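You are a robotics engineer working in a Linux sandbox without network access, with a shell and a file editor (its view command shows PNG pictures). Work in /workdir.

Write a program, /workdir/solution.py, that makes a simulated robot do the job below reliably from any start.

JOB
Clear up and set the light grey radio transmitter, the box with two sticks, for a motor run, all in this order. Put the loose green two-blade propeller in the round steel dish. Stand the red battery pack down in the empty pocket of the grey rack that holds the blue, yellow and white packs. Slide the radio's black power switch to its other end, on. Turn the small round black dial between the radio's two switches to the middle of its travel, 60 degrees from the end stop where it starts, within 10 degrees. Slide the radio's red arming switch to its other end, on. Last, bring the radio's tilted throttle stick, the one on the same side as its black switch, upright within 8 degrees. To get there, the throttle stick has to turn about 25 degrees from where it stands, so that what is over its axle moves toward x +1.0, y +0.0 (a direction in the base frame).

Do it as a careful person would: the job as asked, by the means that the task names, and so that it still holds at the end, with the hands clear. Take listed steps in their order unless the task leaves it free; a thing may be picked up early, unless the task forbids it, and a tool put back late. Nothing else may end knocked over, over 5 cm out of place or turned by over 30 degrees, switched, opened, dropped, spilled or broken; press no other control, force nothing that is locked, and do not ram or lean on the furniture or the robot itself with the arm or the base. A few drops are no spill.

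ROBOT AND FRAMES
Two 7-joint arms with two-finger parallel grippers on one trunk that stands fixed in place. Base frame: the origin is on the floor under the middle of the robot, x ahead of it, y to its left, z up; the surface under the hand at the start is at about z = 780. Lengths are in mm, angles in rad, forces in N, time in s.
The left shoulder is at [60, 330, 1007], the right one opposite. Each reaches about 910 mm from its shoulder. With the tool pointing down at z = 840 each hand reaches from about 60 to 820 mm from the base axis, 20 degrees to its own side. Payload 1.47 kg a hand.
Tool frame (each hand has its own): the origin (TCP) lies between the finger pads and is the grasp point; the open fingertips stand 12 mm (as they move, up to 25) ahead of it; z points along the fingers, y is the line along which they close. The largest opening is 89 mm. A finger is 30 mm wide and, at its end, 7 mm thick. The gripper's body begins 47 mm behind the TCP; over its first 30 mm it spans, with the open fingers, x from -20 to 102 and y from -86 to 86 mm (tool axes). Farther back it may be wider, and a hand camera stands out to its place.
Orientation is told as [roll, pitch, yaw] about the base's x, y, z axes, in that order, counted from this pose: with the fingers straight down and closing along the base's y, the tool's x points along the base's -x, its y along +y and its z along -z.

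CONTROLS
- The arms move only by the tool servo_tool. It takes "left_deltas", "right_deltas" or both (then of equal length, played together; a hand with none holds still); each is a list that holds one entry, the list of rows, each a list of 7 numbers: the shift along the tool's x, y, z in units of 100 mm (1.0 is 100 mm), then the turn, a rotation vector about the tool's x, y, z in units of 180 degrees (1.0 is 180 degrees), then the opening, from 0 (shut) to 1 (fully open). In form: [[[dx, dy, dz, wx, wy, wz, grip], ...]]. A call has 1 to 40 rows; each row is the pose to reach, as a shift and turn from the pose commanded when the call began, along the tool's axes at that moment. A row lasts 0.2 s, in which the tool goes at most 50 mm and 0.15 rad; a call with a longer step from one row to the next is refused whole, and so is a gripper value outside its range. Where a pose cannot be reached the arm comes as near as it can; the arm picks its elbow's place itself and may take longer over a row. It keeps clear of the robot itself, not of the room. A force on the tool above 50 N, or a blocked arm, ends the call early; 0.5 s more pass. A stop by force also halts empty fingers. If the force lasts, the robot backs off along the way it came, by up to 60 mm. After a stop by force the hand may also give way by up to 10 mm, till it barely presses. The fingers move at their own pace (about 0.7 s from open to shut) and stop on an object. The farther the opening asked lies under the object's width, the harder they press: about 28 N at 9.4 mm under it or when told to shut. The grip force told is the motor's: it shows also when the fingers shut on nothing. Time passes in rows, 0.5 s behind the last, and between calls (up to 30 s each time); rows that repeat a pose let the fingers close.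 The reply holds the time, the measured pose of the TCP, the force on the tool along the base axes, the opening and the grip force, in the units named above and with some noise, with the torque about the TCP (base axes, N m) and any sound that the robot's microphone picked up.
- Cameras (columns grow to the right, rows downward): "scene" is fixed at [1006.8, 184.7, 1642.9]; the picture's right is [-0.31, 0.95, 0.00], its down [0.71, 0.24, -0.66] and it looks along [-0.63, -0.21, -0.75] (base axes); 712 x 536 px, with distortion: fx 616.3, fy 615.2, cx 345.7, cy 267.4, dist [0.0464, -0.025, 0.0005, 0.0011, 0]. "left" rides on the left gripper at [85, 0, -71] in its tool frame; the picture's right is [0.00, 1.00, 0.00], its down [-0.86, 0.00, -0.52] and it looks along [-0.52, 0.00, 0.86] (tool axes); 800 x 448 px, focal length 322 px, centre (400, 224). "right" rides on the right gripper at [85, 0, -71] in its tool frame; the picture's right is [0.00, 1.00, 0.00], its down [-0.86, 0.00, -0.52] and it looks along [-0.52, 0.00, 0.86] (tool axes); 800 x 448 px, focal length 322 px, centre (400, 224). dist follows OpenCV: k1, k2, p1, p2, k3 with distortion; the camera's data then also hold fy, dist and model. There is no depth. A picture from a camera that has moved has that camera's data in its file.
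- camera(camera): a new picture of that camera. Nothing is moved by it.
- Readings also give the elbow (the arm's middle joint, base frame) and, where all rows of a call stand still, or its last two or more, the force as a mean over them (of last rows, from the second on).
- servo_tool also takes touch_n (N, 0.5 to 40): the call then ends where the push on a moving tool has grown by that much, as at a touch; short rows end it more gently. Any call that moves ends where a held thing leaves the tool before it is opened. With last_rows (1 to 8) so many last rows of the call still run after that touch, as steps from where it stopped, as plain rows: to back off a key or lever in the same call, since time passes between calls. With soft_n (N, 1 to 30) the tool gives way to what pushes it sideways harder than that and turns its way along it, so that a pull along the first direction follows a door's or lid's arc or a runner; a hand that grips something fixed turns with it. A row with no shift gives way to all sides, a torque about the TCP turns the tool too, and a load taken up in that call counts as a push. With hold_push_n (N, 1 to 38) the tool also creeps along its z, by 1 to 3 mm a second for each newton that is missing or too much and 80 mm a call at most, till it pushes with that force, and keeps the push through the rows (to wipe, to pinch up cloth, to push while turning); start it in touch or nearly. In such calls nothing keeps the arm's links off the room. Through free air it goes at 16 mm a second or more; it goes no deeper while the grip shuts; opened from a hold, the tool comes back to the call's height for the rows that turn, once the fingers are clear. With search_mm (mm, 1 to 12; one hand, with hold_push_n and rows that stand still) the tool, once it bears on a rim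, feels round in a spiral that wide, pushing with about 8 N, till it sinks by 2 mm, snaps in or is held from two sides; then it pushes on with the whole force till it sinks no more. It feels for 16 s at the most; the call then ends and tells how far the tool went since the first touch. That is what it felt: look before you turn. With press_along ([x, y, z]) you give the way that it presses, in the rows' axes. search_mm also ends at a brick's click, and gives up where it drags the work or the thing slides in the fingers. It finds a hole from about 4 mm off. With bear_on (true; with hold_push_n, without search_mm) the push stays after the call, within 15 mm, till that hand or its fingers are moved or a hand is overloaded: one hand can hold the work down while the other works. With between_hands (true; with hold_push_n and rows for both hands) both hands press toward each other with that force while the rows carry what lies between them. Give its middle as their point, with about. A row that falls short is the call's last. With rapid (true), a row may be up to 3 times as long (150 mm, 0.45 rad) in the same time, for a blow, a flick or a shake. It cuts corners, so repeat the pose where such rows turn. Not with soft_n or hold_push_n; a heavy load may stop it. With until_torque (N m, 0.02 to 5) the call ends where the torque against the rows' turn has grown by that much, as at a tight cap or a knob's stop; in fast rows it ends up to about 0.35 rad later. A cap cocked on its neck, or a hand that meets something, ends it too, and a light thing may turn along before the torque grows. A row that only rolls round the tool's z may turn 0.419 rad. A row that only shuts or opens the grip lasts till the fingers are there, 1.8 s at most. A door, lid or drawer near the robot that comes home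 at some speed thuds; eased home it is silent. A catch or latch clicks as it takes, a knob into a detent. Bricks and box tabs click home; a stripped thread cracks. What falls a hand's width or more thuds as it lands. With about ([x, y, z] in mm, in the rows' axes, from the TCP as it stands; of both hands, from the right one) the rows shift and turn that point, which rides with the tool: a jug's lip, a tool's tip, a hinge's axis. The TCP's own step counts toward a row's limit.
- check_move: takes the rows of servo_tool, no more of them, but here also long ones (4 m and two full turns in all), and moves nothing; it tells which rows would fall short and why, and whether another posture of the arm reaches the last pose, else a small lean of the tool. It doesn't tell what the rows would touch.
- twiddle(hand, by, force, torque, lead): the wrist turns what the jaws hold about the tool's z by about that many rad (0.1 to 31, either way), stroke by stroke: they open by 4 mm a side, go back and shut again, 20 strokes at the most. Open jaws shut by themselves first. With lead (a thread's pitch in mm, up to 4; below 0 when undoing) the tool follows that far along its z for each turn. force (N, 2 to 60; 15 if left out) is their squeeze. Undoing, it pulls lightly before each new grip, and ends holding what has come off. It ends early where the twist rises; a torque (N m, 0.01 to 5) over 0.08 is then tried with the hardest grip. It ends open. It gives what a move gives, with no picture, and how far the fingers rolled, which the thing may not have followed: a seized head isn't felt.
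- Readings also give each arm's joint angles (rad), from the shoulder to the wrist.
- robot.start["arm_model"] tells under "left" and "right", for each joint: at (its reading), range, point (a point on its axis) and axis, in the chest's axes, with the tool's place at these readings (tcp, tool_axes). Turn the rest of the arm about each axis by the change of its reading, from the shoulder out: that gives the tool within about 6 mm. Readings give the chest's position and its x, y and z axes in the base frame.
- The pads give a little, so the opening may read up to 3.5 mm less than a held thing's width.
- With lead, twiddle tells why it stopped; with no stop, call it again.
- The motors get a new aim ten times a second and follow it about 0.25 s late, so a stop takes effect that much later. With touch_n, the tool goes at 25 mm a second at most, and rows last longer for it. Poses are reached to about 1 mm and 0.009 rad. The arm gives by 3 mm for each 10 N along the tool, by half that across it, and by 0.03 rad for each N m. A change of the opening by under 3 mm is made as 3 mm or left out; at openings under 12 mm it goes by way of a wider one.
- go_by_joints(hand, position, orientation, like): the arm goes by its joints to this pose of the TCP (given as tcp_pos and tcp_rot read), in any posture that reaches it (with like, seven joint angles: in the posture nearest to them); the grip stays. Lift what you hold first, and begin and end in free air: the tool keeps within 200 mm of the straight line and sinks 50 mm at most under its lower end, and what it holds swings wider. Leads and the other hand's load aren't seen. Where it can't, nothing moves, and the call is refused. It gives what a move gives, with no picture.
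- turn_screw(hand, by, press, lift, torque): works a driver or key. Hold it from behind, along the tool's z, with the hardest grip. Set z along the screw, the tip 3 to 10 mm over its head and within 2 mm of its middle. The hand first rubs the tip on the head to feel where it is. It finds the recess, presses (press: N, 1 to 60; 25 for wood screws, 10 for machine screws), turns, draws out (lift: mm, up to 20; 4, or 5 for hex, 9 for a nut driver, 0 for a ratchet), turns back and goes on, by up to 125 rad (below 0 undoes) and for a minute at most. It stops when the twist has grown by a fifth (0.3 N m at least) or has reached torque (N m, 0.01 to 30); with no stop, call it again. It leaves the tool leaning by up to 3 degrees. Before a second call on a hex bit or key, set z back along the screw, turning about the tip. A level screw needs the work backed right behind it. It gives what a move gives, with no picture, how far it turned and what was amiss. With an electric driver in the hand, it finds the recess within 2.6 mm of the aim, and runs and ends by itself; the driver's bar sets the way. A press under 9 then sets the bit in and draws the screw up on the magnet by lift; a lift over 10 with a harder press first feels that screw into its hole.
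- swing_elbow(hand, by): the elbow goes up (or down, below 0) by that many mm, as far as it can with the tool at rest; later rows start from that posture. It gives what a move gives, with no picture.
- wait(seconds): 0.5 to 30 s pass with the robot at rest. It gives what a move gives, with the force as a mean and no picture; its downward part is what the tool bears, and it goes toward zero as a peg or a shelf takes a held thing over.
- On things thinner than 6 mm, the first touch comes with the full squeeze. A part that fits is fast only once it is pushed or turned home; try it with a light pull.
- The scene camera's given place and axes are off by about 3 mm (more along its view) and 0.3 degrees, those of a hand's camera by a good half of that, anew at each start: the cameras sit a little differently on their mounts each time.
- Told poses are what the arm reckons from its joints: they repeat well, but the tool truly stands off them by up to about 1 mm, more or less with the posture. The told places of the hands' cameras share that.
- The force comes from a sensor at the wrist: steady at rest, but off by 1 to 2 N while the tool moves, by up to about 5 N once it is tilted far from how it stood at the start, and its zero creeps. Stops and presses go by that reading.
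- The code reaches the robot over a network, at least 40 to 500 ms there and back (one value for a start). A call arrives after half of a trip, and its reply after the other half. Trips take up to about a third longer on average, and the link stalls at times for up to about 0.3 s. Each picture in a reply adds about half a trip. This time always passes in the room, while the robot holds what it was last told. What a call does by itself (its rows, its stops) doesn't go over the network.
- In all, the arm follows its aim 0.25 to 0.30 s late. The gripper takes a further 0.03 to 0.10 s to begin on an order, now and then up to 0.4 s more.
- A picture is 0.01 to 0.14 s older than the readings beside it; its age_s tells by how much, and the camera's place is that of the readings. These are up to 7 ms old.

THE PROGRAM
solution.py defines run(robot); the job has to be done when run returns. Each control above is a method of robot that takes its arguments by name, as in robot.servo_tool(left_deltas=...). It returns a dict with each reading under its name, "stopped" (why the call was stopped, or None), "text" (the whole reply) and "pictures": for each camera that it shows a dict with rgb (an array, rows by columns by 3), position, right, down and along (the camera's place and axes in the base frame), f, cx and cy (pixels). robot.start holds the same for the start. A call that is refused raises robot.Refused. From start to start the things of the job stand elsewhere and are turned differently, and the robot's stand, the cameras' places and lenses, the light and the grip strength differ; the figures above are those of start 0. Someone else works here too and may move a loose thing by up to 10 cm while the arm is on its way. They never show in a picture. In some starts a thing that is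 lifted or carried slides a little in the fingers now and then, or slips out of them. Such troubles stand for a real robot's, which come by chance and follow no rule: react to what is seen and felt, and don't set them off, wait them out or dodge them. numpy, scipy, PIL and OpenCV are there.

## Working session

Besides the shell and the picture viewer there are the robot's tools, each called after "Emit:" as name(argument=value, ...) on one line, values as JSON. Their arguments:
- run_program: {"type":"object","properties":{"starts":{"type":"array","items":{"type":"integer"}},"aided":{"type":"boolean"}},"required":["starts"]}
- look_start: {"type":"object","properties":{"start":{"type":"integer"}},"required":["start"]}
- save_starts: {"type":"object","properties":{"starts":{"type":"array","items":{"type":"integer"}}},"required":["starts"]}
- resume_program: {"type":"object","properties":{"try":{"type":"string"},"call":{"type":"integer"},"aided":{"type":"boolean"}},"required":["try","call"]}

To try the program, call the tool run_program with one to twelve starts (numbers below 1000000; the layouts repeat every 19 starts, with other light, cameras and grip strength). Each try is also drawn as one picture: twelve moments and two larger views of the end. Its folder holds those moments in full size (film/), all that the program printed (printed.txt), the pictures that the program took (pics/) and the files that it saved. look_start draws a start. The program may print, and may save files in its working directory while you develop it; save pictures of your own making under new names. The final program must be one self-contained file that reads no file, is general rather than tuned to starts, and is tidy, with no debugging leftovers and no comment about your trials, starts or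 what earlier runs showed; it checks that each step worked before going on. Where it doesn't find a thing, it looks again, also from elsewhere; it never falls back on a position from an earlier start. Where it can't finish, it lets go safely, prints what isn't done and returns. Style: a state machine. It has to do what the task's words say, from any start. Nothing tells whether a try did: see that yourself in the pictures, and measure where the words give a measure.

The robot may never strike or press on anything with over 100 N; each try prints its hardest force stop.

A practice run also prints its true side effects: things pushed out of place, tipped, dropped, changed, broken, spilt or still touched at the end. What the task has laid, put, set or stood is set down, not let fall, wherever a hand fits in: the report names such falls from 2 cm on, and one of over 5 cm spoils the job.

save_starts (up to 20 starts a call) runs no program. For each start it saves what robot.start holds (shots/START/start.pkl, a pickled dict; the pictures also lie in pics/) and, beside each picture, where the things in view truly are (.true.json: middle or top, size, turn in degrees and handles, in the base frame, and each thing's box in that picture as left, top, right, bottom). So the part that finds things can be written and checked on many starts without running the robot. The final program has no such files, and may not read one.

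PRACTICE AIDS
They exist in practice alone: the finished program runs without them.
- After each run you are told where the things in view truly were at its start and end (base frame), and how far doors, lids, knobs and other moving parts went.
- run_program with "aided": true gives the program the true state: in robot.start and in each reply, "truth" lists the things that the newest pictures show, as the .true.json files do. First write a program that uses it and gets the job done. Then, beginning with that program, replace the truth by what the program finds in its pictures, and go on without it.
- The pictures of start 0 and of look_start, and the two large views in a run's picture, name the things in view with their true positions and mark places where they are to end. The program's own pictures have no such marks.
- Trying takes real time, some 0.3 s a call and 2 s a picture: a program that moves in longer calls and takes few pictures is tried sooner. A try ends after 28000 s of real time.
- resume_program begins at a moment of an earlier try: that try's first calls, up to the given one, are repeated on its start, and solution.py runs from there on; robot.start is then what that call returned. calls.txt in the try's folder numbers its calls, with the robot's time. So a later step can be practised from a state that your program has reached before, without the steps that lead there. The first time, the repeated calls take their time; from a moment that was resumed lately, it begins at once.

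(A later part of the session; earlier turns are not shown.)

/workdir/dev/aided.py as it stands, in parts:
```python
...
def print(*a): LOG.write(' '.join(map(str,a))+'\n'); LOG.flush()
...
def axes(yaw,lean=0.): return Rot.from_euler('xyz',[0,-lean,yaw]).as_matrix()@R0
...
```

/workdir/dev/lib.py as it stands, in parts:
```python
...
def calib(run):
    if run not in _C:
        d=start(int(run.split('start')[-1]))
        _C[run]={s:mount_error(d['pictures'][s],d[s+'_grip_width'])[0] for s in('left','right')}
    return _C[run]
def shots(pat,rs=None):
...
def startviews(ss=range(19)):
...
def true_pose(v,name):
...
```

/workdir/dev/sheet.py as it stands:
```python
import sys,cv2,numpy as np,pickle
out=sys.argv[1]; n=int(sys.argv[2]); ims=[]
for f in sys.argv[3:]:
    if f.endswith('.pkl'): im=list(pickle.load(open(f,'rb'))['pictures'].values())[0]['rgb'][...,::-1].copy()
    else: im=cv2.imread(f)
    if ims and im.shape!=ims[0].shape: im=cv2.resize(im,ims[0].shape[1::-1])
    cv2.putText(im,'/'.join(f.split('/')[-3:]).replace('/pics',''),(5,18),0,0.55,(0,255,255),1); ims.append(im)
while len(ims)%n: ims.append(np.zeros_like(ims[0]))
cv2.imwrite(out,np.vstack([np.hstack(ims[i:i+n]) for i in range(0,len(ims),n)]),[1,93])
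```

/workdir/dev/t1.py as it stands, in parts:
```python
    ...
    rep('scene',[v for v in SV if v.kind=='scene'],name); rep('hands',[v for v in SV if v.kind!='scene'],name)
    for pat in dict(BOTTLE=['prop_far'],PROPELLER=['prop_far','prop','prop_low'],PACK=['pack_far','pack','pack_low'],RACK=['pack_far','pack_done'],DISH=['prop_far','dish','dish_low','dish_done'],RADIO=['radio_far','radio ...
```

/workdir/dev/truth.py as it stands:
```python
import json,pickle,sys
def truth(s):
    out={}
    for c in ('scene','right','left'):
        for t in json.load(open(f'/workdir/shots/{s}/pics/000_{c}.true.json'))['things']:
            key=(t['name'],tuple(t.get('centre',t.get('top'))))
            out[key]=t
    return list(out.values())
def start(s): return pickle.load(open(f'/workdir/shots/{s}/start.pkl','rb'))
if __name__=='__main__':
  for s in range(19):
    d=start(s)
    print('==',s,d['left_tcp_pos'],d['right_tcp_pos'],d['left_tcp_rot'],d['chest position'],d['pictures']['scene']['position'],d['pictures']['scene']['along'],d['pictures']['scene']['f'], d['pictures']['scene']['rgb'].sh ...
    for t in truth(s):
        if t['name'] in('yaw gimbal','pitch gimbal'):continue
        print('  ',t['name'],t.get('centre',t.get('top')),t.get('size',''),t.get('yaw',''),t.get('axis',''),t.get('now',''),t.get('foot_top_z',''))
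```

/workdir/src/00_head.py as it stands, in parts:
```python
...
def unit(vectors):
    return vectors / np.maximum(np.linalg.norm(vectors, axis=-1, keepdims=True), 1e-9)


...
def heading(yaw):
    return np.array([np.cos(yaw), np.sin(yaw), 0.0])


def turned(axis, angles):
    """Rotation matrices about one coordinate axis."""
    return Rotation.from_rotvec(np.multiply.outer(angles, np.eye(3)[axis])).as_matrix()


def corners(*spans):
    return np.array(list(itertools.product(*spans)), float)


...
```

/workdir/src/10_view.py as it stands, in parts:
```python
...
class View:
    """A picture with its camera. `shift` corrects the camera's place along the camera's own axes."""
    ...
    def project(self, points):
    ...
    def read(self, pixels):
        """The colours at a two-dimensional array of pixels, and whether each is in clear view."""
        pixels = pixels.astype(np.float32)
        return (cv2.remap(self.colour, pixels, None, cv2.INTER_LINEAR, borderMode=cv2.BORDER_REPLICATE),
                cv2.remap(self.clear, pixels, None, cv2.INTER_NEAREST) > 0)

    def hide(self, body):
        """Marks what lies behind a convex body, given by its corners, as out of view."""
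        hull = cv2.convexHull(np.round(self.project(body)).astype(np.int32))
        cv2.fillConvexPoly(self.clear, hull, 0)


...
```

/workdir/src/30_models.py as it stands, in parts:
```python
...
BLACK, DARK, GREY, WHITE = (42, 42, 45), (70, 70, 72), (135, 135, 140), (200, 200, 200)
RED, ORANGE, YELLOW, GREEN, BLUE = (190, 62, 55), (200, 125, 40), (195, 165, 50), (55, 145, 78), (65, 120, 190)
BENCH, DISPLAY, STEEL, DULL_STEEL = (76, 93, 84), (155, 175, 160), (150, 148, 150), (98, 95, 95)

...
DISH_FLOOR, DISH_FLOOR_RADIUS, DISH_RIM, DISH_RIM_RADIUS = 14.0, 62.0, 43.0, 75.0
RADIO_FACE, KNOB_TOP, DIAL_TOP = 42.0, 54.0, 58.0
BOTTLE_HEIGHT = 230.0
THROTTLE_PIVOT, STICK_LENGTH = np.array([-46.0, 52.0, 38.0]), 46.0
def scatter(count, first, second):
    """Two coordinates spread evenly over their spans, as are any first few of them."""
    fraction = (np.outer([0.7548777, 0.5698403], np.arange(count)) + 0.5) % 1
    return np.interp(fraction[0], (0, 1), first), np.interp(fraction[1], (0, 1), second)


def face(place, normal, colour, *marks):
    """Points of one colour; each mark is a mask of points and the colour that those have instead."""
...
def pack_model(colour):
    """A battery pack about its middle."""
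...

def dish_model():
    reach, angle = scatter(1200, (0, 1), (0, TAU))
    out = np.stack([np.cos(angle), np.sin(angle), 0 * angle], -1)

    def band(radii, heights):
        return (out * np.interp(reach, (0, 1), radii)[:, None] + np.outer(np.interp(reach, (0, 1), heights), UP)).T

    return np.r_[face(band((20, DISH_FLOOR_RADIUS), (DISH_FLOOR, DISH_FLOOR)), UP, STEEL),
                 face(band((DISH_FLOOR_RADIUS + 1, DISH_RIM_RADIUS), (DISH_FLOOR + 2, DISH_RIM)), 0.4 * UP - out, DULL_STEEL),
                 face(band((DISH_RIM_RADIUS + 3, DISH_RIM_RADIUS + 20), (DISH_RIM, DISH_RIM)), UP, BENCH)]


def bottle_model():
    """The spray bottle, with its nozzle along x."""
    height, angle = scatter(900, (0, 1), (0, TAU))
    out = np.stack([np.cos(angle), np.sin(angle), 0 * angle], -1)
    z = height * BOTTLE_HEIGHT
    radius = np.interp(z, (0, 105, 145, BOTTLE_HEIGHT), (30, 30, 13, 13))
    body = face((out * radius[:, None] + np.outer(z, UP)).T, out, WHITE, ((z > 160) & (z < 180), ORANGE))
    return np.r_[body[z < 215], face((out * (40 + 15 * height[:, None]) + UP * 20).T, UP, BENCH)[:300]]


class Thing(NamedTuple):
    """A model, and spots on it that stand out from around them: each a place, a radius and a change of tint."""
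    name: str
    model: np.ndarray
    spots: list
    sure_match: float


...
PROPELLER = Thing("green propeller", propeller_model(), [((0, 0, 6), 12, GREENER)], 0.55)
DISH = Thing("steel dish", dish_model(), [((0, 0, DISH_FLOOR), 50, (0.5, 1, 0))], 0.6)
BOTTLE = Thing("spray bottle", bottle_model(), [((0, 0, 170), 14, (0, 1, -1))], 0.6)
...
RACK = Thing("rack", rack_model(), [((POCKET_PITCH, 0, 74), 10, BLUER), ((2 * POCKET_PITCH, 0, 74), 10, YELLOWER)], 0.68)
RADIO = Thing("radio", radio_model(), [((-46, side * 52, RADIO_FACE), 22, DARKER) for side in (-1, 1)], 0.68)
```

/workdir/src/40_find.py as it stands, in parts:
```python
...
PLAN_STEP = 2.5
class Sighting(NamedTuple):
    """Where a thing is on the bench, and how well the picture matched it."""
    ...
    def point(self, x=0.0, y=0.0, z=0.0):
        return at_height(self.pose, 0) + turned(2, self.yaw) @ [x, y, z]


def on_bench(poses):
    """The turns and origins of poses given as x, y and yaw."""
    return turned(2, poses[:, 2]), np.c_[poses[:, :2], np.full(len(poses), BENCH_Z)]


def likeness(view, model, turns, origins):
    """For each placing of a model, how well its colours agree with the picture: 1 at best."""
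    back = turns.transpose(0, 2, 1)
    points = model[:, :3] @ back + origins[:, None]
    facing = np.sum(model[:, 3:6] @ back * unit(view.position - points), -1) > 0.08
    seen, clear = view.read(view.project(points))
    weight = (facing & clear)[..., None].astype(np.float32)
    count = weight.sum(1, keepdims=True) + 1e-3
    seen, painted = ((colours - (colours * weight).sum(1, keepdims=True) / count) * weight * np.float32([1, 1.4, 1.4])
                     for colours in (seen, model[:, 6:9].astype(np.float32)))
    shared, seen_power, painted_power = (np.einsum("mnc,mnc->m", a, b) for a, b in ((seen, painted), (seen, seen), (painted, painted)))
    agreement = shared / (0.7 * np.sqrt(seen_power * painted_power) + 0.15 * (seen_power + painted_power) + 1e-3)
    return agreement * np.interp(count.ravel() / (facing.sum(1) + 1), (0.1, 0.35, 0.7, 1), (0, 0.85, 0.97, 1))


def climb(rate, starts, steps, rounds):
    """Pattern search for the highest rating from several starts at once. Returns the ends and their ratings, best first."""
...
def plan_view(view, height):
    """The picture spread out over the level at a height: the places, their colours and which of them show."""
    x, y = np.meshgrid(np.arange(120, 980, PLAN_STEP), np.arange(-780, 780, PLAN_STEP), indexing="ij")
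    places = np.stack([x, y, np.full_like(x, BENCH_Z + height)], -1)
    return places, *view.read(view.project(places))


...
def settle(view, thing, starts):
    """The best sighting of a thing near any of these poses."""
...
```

```bash
cd /workdir/dev; cat > t2.py <<'E'
from lib import *
def circle_votes(view,height,radius):
    places, colours, clear = plan_view(view, height)
    level=cv2.GaussianBlur(colours,(0,0),0.6)
    slope=cv2.Sobel(level,cv2.CV_32F,1,0)+1j*cv2.Sobel(level,cv2.CV_32F,0,1)
    grain=(slope**2).sum(-1)/((np.abs(slope)**2).sum(-1)+0.05)*cv2.erode(clear.astype(np.uint8),np.ones((5,5)))
    span=np.arange(-int(radius/PLAN_STEP)-3,int(radius/PLAN_STEP)+4)*PLAN_STEP
    offset=span+1j*span[:,None]
    kernel=np.exp(-((np.abs(offset)-radius)/3)**2)*np.exp(2j*np.angle(offset)); kernel/=np.abs(kernel).sum()
    return places,sum(cv2.filter2D(part(grain).astype(np.float32),-1,part(kernel).astype(np.float32)) for part in (np.real,np.imag)),colours,clear
def rep(label,views):
    out=[]
    for v in views:
        p,_=true_pose(v,'DISH')
        if p is None: continue
        P,a,col,clear=circle_votes(v,43,75); _,b,_,_=circle_votes(v,14,62)
        r=a+b
        d=np.linalg.norm(P[...,:2]-p[:2],axis=-1); i=np.unravel_index(np.where(d<20,r,-9).argmax(),r.shape); j=np.unravel_index(np.where(d>30,r,-9).argmax(),r.shape)
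        out.append((r[i],a[i],b[i],r[j],*(P[i][:2]-p[:2])))
    print(label); print(np.round(np.array(out).T,2))
np.set_printoptions(linewidth=200,suppress=True)
SV=list(startviews())
rep('scene',[v for v in SV if v.kind=='scene']); rep('right',[v for v in SV if v.kind=='right'])
for pat in ('prop_far','dish','dish_low','dish_done'): rep(pat,shots(pat))
for v in shots('rack|rack_low'):
    if v.width<20: continue
    v.hide(corners((-19,19),(-21,21),(-16,60))@v.R.T+v.tcp)
    p,_=true_pose(v,'RACK')
    S=settle(v,RACK,[p+[3,-3,0.03]]); print(v.name,round(float(S.match),2),np.round(S.pose[:2]-p[:2],1),np.degrees(S.pose[2]-p[2]).round(1),'along' if -v.R[:,0]@heading(p[2])>0 else 'against')
E
python t2.py
```

```text
scene
[[  1.42   1.22   1.54   1.66   1.62   1.72   1.55   1.08   1.65   1.41   1.17   1.36   1.3    1.55   1.28   1.62   1.45   1.62   1.42]
 [  0.8    0.72   0.71   0.78   0.7    0.79   0.68   0.67   0.79   0.67   0.72   0.73   0.74   0.74   0.77   0.76   0.73   0.82   0.68]
 [  0.62   0.5    0.83   0.88   0.92   0.93   0.87   0.42   0.86   0.73   0.45   0.62   0.56   0.81   0.51   0.86   0.71   0.8    0.75]
 [  0.88   0.78   0.81   0.75   0.96   0.73   1.16   0.78   0.95   0.89   0.82   0.91   0.84   0.8    0.68   0.96   0.77   0.84   0.76]
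 [  0.    -2.5    2.5    2.5    0.5   -3.5    0.    -5.     5.5   -5.     2.5    2.     5.     7.5   -5.     0.     0.     2.5    9.5 ]
 [ 10.     2.5    0.     2.5   -1.5   -5.     5.   -17.5    1.     7.5  -10.   -11.     0.    -2.5   -7.5   -2.5    5.    -5.    -7.  ]]
right
[[ 1.36  1.26  1.09  0.79  0.98  1.35  0.89  0.9   1.07  0.95  1.21  0.93  0.64  1.47  1.14  1.07  0.94  1.31  0.95]
 [ 0.77  0.76  0.59  0.5   0.52  0.79  0.53  0.54  0.63  0.58  0.69  0.56  0.38  0.78  0.62  0.59  0.51  0.75  0.59]
 [ 0.59  0.51  0.5   0.29  0.46  0.56  0.37  0.36  0.45  0.37  0.52  0.37  0.26  0.69  0.52  0.47  0.43  0.55  0.36]
 [ 0.72  0.73  0.73  0.78  0.72  0.68  0.7   0.64  0.67  0.66  0.75  0.7   0.72  0.74  0.68  0.74  0.68  0.77  0.68]
 [ 0.    0.    0.   -2.5   0.5  -3.5   0.    0.    0.5  -2.5   2.5  -0.5  -5.    2.5   0.    0.   -2.5   0.   -3.  ]
 [ 0.    0.    2.5   2.5   1.    0.   -2.5   0.    1.    2.5   0.    1.5  -2.5   0.    0.    0.    2.5   0.    0.5 ]]
prop_far
[[  0.81   0.     1.31   0.73   1.5    0.48   0.02   1.23   0.     1.15   0.98   1.1    0.85]
 [  0.44   0.     0.77   0.42   0.8    0.29   0.02   0.75   0.     0.58   0.54   0.57   0.49]
 [  0.37   0.     0.54   0.3    0.7    0.19   0.     0.48   0.     0.56   0.44   0.53   0.36]
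 [  0.54   0.52   0.73   0.58   0.93   0.53   0.63   0.56   0.37   0.73   0.66   0.78   0.68]
 [  0.   -10.    -0.5   -2.5    0.     0.5  -10.     0.     8.     0.    -2.5    0.    -3.5 ]
 [  2.5   -7.5    1.5    2.5    0.     1.   -12.5    0.     1.     2.5    0.     0.     0.  ]]
dish
[[ 1.04  1.09  1.08  1.07  1.1   1.1   1.02  1.04  1.09  1.15  1.05  1.16  1.14]
 [ 0.46  0.55  0.51  0.53  0.46  0.49  0.52  0.49  0.62  0.61  0.53  0.59  0.53]
 [ 0.58  0.54  0.57  0.55  0.64  0.61  0.5   0.56  0.46  0.55  0.52  0.57  0.61]
 [ 0.53  0.43  0.56  0.41  0.51  0.52  0.45  0.46  0.51  0.55  0.56  0.59  0.55]
 [ 0.    2.5   2.    2.5   0.    0.5  -2.5   0.    0.5   0.    0.    0.   -1.  ]
 [ 2.5   0.    1.5  -2.5   0.    1.    0.    0.    1.    0.    0.    0.    0.  ]]
dish_low
[[ 0.98  0.89  0.94  0.96  0.93  1.    0.86  0.94  0.84  1.01  1.    0.98  0.89]
 [ 0.43  0.41  0.43  0.45  0.4   0.45  0.42  0.4   0.49  0.48  0.46  0.43  0.38]
 [ 0.54  0.48  0.51  0.51  0.53  0.55  0.44  0.54  0.35  0.53  0.54  0.55  0.51]
 [ 0.46  0.37  0.37  0.41  0.47  0.43  0.32  0.38  0.36  0.35  0.38  0.34  0.38]
 [ 0.    0.   -0.5   0.    0.    0.5  -2.5   0.    0.5   0.    0.    0.    1.5 ]
 [ 0.    0.    1.5  -2.5   0.    1.    0.    0.    1.    0.    0.    0.    0.  ]]
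dish_done
[[ 1.28  1.37  1.38  1.39  1.26  1.32  1.27  1.34  1.45  1.59  1.29  1.61  1.47]
 [ 0.64  0.71  0.68  0.69  0.6   0.65  0.68  0.65  0.79  0.77  0.61  0.76  0.73]
 [ 0.64  0.66  0.7   0.7   0.67  0.66  0.59  0.7   0.67  0.82  0.68  0.85  0.74]
 [ 0.51  0.43  0.48  0.39  0.52  0.52  0.37  0.56  0.64  0.51  0.56  0.52  0.45]
 [ 0.    2.5  -0.5   0.    0.    0.5  -2.5   0.    0.5   0.    0.    0.   -1.  ]
 [ 2.5   0.    1.5  -2.5   0.    1.    0.    0.    1.    0.    2.5   0.    0.  ]]
005_start1/13_rack.pkl 0.21 [ 0. -4.] -1.7 along
005_start1/14_rack_low.pkl 0.38 [ 6.6 -3.1] -0.5 along
005_start10/13_rack.pkl 0.73 [ 0.6 -0.5] 0.5 against
005_start10/14_rack_low.pkl 0.59 [-2.6 -1.4] 3.5 against
005_start11/13_rack.pkl 0.49 [-15.5   0.2] -4.8 along
005_start11/14_rack_low.pkl 0.54 [-1.5 -3. ] -0.6 along
005_start2/13_rack.pkl 0.75 [-1.   0.5] -0.1 against
005_start2/14_rack_low.pkl 0.61 [-1.2 -2.2] 2.1 against
005_start3/13_rack.pkl 0.74 [0. 0.] -0.2 against
005_start3/14_rack_low.pkl 0.63 [0.2 0.4] -0.6 against
005_start4/13_rack.pkl 0.59 [16.5 11.2] 6.3 along
005_start4/14_rack_low.pkl 0.66 [1.2 0.2] 0.4 along
005_start6/18_rack.pkl 0.74 [1. 1.] -0.9 against
005_start6/19_rack_low.pkl 0.62 [1.8 1.2] -2.0 againstTraceback (most recent call last):
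  File "/workdir/dev/t2.py", line 29, in <module>
    S=settle(v,RACK,[p+[3,-3,0.03]]); print(v.name,round(float(S.match),2),np.round(S.pose[:2]-p[:2],1),np.degrees(S.pose[2]-p[2]).round(1),'along' if -v.R[:,0]@heading(p[2])>0 else 'against')
                     ~^~~~~~~~~~~~
TypeError: unsupported operand type(s) for +: 'NoneType' and 'list'
```

```bash
cd /workdir/dev; python sheet.py a.jpg 3 ../runs/005_start{1,11,4}/13_rack.pkl ../runs/005_start{1,11,4}/14_rack_low.pkl ../runs/005_start{1,11,4}/16_pack_done.pkl
```

```text
(no output)
```

View /workdir/dev/a.jpg

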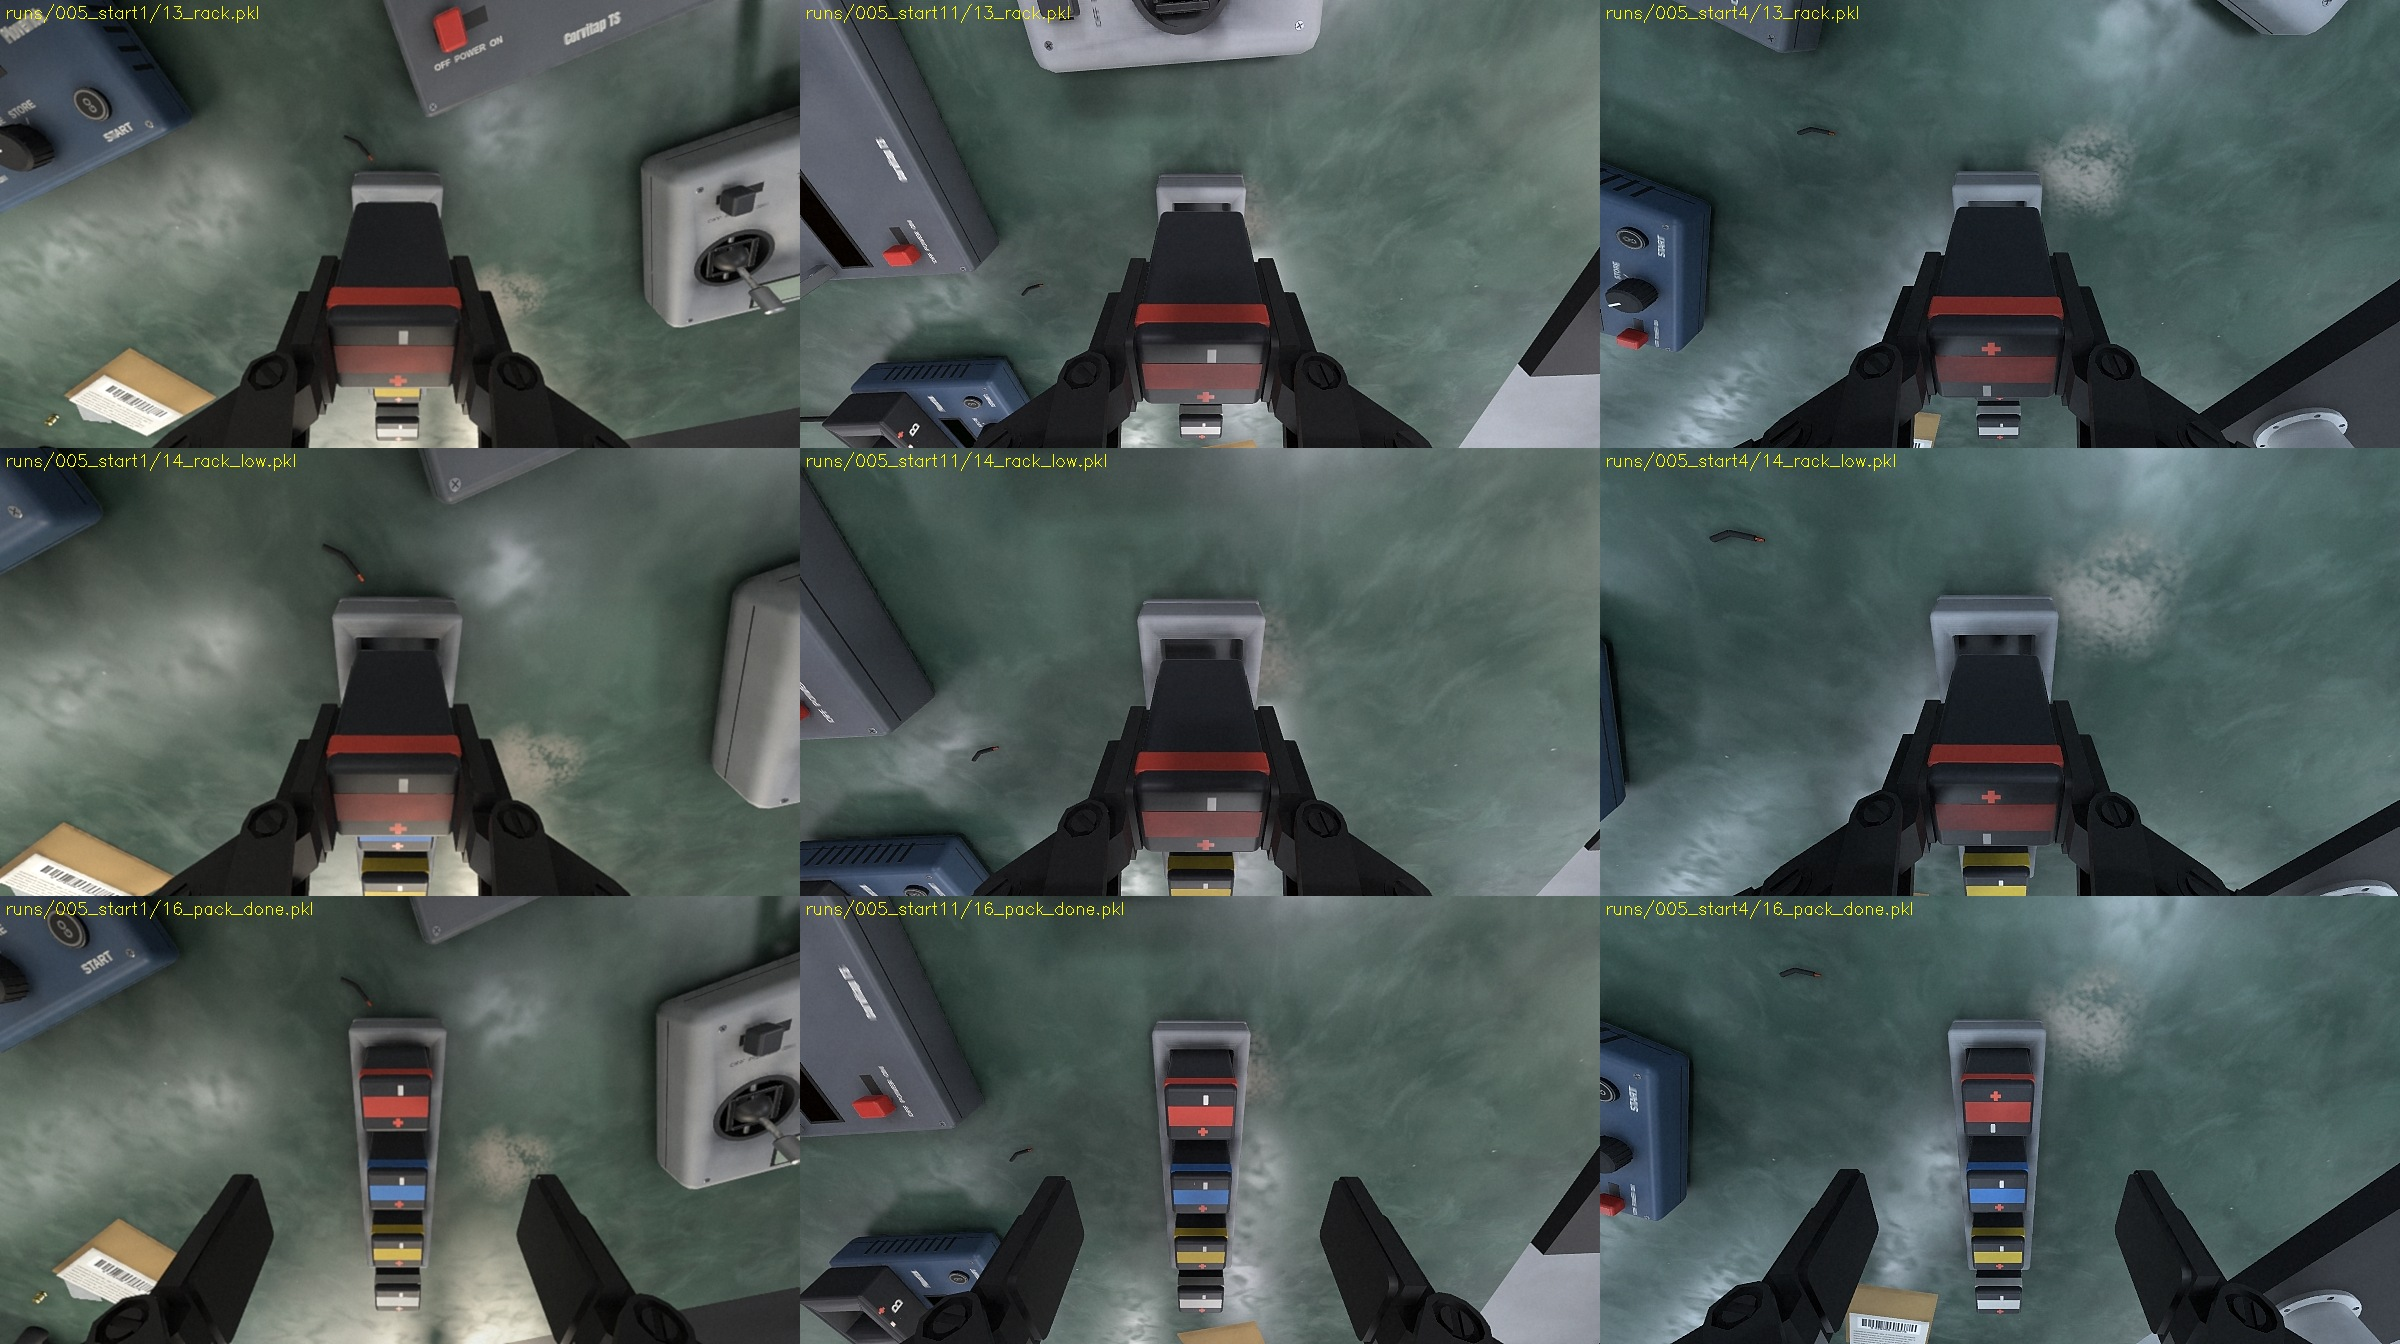

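```bash
cd /workdir; python - <<'E'
s=open('src/30_models.py').read()
a=s.index('def dish_model(');b=s.index('def bottle_model(')
s=s[:a]+s[b:]
s=s.replace('BENCH, DISPLAY, STEEL, DULL_STEEL = (76, 93, 84), (155, 175, 160), (150, 148, 150), (98, 95, 95)','BENCH, DISPLAY = (76, 93, 84), (155, 175, 160)')
s=s.replace('''DISH = Thing("steel dish", dish_model(), [((0, 0, DISH_FLOOR), 50, (0.5, 1, 0))], 0.6)''','''DISH = Thing("steel dish", None, [], 0.6)''')
s=s.replace('''class Thing(''','''def held_pack_model():
    x, y = scatter(300, (-46, -37), (-17, 17))
    pack = pack_model(RED)
    return np.r_[pack[np.abs(pack[:, 1]) < 17], face((16, y, x), (1, 0, 0), BENCH)]


def switch_model(colour):
    x, y = scatter(400, (-6, 6), (-12, 12))
    return face((x, y, KNOB_TOP), UP, GREY, (np.abs(y) < 6, colour))


def dial_model():
    """The dial's top, with its mark along x."""
    x, y = scatter(2500, (-10, 10), (-10, 10))
    top = face((x, y, DIAL_TOP), UP, BLACK, ((x > 1.5) & (np.abs(y) < 1.1), WHITE))
    return top[np.hypot(x, y) < 8]


def stick_model():
    """A stick's knob, upright over its pivot."""
    reach, angle = scatter(600, (0, 1), (0, TAU))
    x, y = np.cos(angle), np.sin(angle)
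    return np.r_[face((5 * x * np.sqrt(reach), 5 * y * np.sqrt(reach), STICK_LENGTH), UP, GREY),
                 face((5.2 * x, 5.2 * y, STICK_LENGTH - 1.5 - 12 * reach), np.c_[x, y, 0 * x], DARK)]


class Thing(''')
open('src/30_models.py','w').write(s)
s=open('src/40_find.py').read()
s=s.replace('''def likeness(view, model, turns, origins):
    """For each placing of a model, how well its colours agree with the picture: 1 at best."""
    back = turns.transpose(0, 2, 1)
    points = model[:, :3] @ back + origins[:, None]
    facing = np.sum(model[:, 3:6] @ back * unit(view.position - points), -1) > 0.08
    seen, clear = view.read(view.project(points))
''','''def sample(view, model, turns, origins):
    """For each placing and point of a model: the colour there, whether it faces the camera and whether it is in clear view."""
    back = turns.transpose(0, 2, 1)
    points = model[:, :3] @ back + origins[:, None]
    seen, clear = view.read(view.project(points))
    return seen, np.sum(model[:, 3:6] @ back * unit(view.position - points), -1) > 0.08, clear


def likeness(view, model, turns, origins):
    """For each placing of a model, how well its colours agree with the picture: 1 at best."""
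    seen, facing, clear = sample(view, model, turns, origins)
''')
s+='''

def follow(view, last):
    """The best sighting close to the last one, by the parts of the thing that should show there."""
    _, facing, clear = sample(view, last.thing.model, *on_bench(last.pose[None]))
    part = last.thing.model[(facing & clear)[0]]
    if len(part) < 100:
        return last._replace(match=0.0)
    steps = np.array([1, 1, 1 / 80])
    poses, matches = climb(lambda poses: likeness(view, part, *on_bench(poses)), [last.pose], steps, 12)
    return Sighting(last.thing, poses[0], matches[0])


def circle_votes(view, height, radius):
    """For each place at a height, how much of a circle round it runs along edges in the picture."""
    places, colours, clear = plan_view(view, height)
    colours = cv2.GaussianBlur(colours, (0, 0), 0.6)
    slope = cv2.Sobel(colours, cv2.CV_32F, 1, 0) + 1j * cv2.Sobel(colours, cv2.CV_32F, 0, 1)
    grain = np.sum(slope ** 2, -1) / (np.sum(np.abs(slope) ** 2, -1) + 0.05) * cv2.erode(np.uint8(clear), np.ones((5, 5)))
    span = np.arange(-(radius // PLAN_STEP) - 3, radius // PLAN_STEP + 4) * PLAN_STEP
    offset = span + 1j * span[:, None]
    circle = np.exp(2j * np.angle(offset) - ((np.abs(offset) - radius) / 3) ** 2)
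    circle /= np.abs(circle).sum()
    return places, sum(cv2.filter2D(np.float32(part(grain)), -1, np.float32(part(circle))) for part in (np.real, np.imag))


def search_dish(view):
    """Steel mirrors what is around it, so the dish is told by the circles of its rim and floor."""
    places, rim = circle_votes(view, DISH_RIM, DISH_RIM_RADIUS)
    votes = rim + circle_votes(view, DISH_FLOOR, DISH_FLOOR_RADIUS)[1]
    best = np.unravel_index(votes.argmax(), votes.shape)
    return Sighting(DISH, places[best] * [1, 1, 0], 0.6 * votes[best])


def read_switch(view, radio, side, colour):
    """Where a switch's knob stands along the radio's y."""
    places = side * np.arange(42, 66.1, 0.5)
    origins = np.array([radio.point(SWITCH_X, y) for y in places])
    matches = likeness(view, switch_model(colour), turned(2, np.full(len(places), radio.yaw)), origins)
    return places[matches.argmax()], matches.max()


def read_dial(view, radio):
    """The angle from the radio's x to the dial's mark."""
    model = dial_model()
    starts = [radio.pose + [0, 0, angle] for angle in np.radians(np.arange(-75, 76, 15))]
    poses, matches = climb(lambda poses: likeness(view, model, *on_bench(poses)), starts, [0.5, 0.5, 0.06], 12)
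    return poses[0, 2] - radio.yaw, matches[0], poses[0,:2]-radio.pose[:2]


def read_stick(view, radio):
    """The throttle stick's tilt toward the radio's x."""
    tilts = np.radians(np.arange(-32, 32.1, 0.5))
    origins = np.tile(radio.point(*THROTTLE_PIVOT), (len(tilts), 1))
    matches = likeness(view, stick_model(), turned(2, radio.yaw) @ turned(1, tilts), origins)
    return tilts[matches.argmax()], matches.max()


def read_held_pack(view, tcp, axes):
    """The held pack's middle along the tool's x and z, and its turn about the tool's y."""
    model, hanging = held_pack_model(), np.diag([1.0, -1.0, -1.0])

    def rate(holds):
        return likeness(view, model, axes @ turned(1, holds[:, 2]) @ hanging, tcp + holds[:, :2] @ axes.T[::2])

    starts = corners((-8, 0, 8), (14, 22, 30, 38), np.linspace(-0.45, 0.45, 7))
    holds, matches = climb(rate, starts[np.argsort(-rate(starts))[:8]], [2, 2, 0.05], 20)
    return holds[0], matches[0]
'''
open('src/40_find.py','w').write(s)
s=open('src/30_models.py').read()
s=s.replace('BOTTLE_HEIGHT = 230.0','SWITCH_X, SWITCH_MIDDLE, SWITCH_TRAVEL = 10.0, 54.0, 12.0\nBOTTLE_HEIGHT = 230.0')
open('src/30_models.py','w').write(s)
E
cd dev; cat > t3.py <<'E'
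from lib import *
np.set_printoptions(linewidth=200,suppress=True,precision=2)
for pat in ('radio_far','radio_done'):
    out=[]
    for v in shots(pat):
        p,_=true_pose(v,'RADIO'); S=follow(v,Sighting(RADIO,p+[3,-2,.02],1)); now=lambda n:v.T(n)[0]['now']
        a=read_switch(v,S,1,BLACK);b=read_switch(v,S,-1,RED);d=read_dial(v,S);t=read_stick(v,S)
        out.append([S.match,a[0]-60+now('radio power switch'),a[1],b[0]+48+now('arming switch'),b[1],np.degrees(d[0])+now('model dial'),d[1],*d[2],np.degrees(t[0])-now('throttle stick'),t[1]])
    print(pat);print(np.array(out).T)
out=[]
for v in shots('pack_held|rack|rack_low'):
    if v.width<20: continue
    t=sorted(v.T('flight pack'),key=lambda t:np.linalg.norm(v.tcp-t['centre']))[0]
    c=(t['centre']-v.tcp)@v.R
    u=View(v.pic,calib('/workdir/runs/'+v.name.split('/')[0])[v.side]); h,m=read_held_pack(u,v.tcp,v.R)
    lean=np.degrees(np.arcsin(v.R[2,0]))
    out.append([m,h[0]-c[0],h[1]-c[2],np.degrees(h[2]),lean,t['tilt']])
print(np.array(out))
for v in shots('rack_low'):
    if v.width<20: continue
    v.hide(corners((-19,19),(-21,21),(-16,60))@v.R.T+v.tcp)
    p,_=true_pose(v,'RACK')
    if p is None: continue
    S=follow(v,Sighting(RACK,p,1)); 
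    o=[follow(v,Sighting(RACK,p+np.r_[r*heading(a+p[2])[:2],0],1)) for r in (12,30,60) for a in (0,1.57,3.14)]
    print(v.name,round(float(S.match),2),np.round(S.pose[:2]-p[:2],1),np.degrees(S.pose[2]-p[2]).round(1),'along' if -v.R[:,0]@heading(p[2])>0 else 'against',np.array([x.match for x in o]))
E
python t3.py
```

```text
radio_far
[[ 0.82  0.82  0.82  0.82  0.79  0.81  0.8   0.82  0.81  0.81  0.77  0.81  0.79]
 [-2.   -1.   -1.5  -1.   -2.   -2.   -2.   -1.5  -1.5  -1.5  -2.   -1.5  -2.  ]
 [ 0.8   0.8   0.79  0.82  0.79  0.76  0.79  0.81  0.8   0.82  0.8   0.8   0.74]
 [ 1.    0.5   0.5   1.    1.    0.5   0.5   0.5   0.5   1.    1.    0.5   1.  ]
 [ 0.9   0.9   0.9   0.91  0.88  0.89  0.89  0.91  0.91  0.9   0.87  0.9   0.9 ]
 [-4.94 -6.88 -3.83 -5.05 -5.2  -6.23 -5.05 -6.62 -2.31 -4.55 -8.16 -3.55 -4.79]
 [ 0.84  0.81  0.86  0.86  0.89  0.81  0.86  0.85  0.86  0.85  0.85  0.87  0.87]
 [-0.75 -0.38 -0.31 -0.38 -1.19 -0.69 -0.74 -0.44 -0.39 -0.62 -1.38 -0.58 -0.59]
 [-0.41 -0.42 -0.5  -0.27 -0.25 -0.67 -0.55 -0.62 -0.44 -0.5  -0.62 -0.48 -0.03]
 [27.   27.   28.   26.5  27.5  26.   27.   27.5  28.   27.5  27.   27.   26.  ]
 [ 0.79  0.8   0.79  0.81  0.8   0.8   0.8   0.8   0.79  0.81  0.81  0.8   0.79]]
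radio_done
[[ 0.8   0.81  0.81  0.8   0.8   0.79  0.81  0.79  0.8   0.77  0.8   0.77]
 [-1.5  -1.   -1.   -1.   -1.   -1.5  -1.   -1.   -1.   -1.5  -1.   -1.5 ]
 [ 0.83  0.85  0.85  0.86  0.8   0.85  0.86  0.87  0.86  0.82  0.85  0.78]
 [ 1.5   1.    1.    1.    1.5   1.5   1.    1.5   1.5   2.    1.5   1.5 ]
 [ 0.9   0.91  0.9   0.92  0.88  0.9   0.9   0.91  0.9   0.9   0.9   0.89]
 [ 1.39  0.07  0.66  0.7   0.24  0.67  0.55  0.92  1.13  1.4   0.92 -1.34]
 [ 0.88  0.86  0.89  0.89  0.85  0.89  0.89  0.89  0.88  0.88  0.89  0.89]
 [-0.94 -0.66 -0.47 -0.25 -1.   -1.   -0.61 -0.72 -0.88 -1.47 -0.81 -0.62]
 [ 0.06  0.16  0.01  0.06  0.03 -0.19  0.02  0.06  0.03  0.17  0.07  0.38]
 [-3.6  -4.4  -3.   -3.9  -3.7  -4.   -4.1  -4.5  -4.3  -3.7  -3.9  -3.9 ]
 [ 0.93  0.92  0.94  0.88  0.95  0.84  0.89  0.82  0.85  0.82  0.88  0.87]]
[[  0.88 -10.88  38.     2.86   0.     0.  ]
 [  0.7  -17.06  35.3  -11.46   0.     0.  ]
 [  0.84 -18.48  48.7    5.73   0.     0.  ]
 [  0.88 -12.16  35.    -0.    -0.23   0.  ]
 [  0.87 -23.33  44.1   -2.86   0.     0.  ]
 [  0.87 -17.62  40.9   -0.36   0.     0.  ]
 [  0.81 -20.75  45.4    2.86   0.11   0.  ]
 [  0.85 -34.48  55.2   -2.86   0.11   0.  ]
 [  0.84 -34.85  55.2   -2.86   0.11   0.  ]
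 [  0.89 -17.53  40.8   -1.43  -0.06   0.  ]
 [  0.84 -26.85  47.9   -2.86  -0.11   0.  ]
 [  0.87 -27.09  48.4   -1.43  -0.11   0.  ]
 [  0.88 -28.13  52.5   -2.86   0.     0.  ]
 [  0.87 -29.87  55.6   -0.    -0.11   0.  ]
 [  0.87 -27.68  51.3   -2.86  -0.23   0.  ]
 [  0.87 -25.85  51.2    2.86   0.     0.  ]
 [  0.84 -32.58  55.8   -0.     0.23   0.  ]
 [  0.86 -29.33  52.7   -1.43  -0.29   0.  ]
 [  0.86 -27.98  52.4   -0.     0.     0.  ]
 [  0.87 -26.48  48.4   -2.86   0.06   0.  ]
 [  0.86 -24.39  49.1    1.43   0.     1.  ]
 [  0.9  -22.96  44.8   -2.15   0.     0.  ]
 [  0.87 -23.71  45.4   -2.86   0.     0.  ]
 [  0.87 -14.11  38.8    1.79  -0.11   0.  ]
 [  0.89  -1.26   1.29   0.49   0.17   0.  ]
 [  0.86 -27.23  51.5   -0.    -0.11   0.  ]
 [  0.86 -26.87  51.1   -1.43  -0.11   0.  ]
 [  0.87  -6.66  35.1    4.3    0.     0.  ]
 [  0.86 -29.23  51.2   -2.86   0.11   0.  ]
 [  0.83 -13.16  43.2    7.16   0.11   0.  ]
 [  0.86 -30.56  51.6   -4.3   -0.11   0.  ]
 [  0.86 -25.    48.5   -1.43   0.11   0.  ]
 [  0.87 -20.12  44.5    0.72   0.11   0.  ]
 [  0.87  -0.2    0.76 -16.92  17.3    0.  ]
 [  0.87   0.1   -0.99 -17.67  17.42   0.  ]
 [  0.83   2.88  -0.24 -13.58  17.3    0.  ]
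 [  0.89 -20.42  40.7   -2.86   0.23   0.  ]]
005_start1/14_rack_low.pkl 0.26 [-0.2 -0.2] -0.5 along [0.64 0.4  0.43 0.53 0.17 0.54 0.4  0.1  0.35]
005_start10/14_rack_low.pkl 0.73 [ 0.  -0.5] 0.7 against [0.7  0.71 0.66 0.08 0.47 0.17 0.27 0.14 0.17]
005_start11/14_rack_low.pkl 0.65 [-1.4 -0.9] -0.5 along [0.62 0.64 0.65 0.52 0.53 0.58 0.41 0.14 0.47]
005_start2/14_rack_low.pkl 0.74 [-1.1 -0. ] 0.0 against [0.63 0.72 0.71 0.14 0.49 0.2  0.26 0.01 0.15]
005_start3/14_rack_low.pkl 0.74 [-0.2 -0.1] -0.0 against [0.73 0.71 0.77 0.07 0.5  0.2  0.26 0.17 0.15]
005_start4/14_rack_low.pkl 0.79 [0.9 0.7] 0.3 along [0.69 0.77 0.76 0.17 0.67 0.63 0.42 0.22 0.27]
005_start6/19_rack_low.pkl 0.77 [-0.4  0.7] 0.0 against [0.74 0.74 0.75 0.13 0.53 0.17 0.27 0.1  0.15]
005_start7/17_rack_low.pkl 0.75 [-0.9 -0.6] 0.3 along [0.78 0.75 0.75 0.32 0.55 0.48 0.06 0.23 0.3 ]
005_start8/14_rack_low.pkl 0.72 [ 0.3 -0.2] 0.1 against [ 0.7   0.71 -0.18  0.07  0.46  0.19  0.26  0.1   0.15]
005_start9/14_rack_low.pkl 0.7 [-0.6 -0.7] 0.2 against [0.7  0.55 0.72 0.1  0.43 0.22 0.27 0.1  0.14]
004_start0/14_rack_low.pkl 0.79 [-2.6 -0.6] 0.4 along [0.86 0.78 0.82 0.29 0.5  0.54 0.15 0.22 0.37]
004_start12/14_rack_low.pkl 0.76 [-0.5  1.3] 0.1 along [ 0.62  0.71  0.19  0.    0.67 -0.06  0.    0.22 -0.  ]
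```

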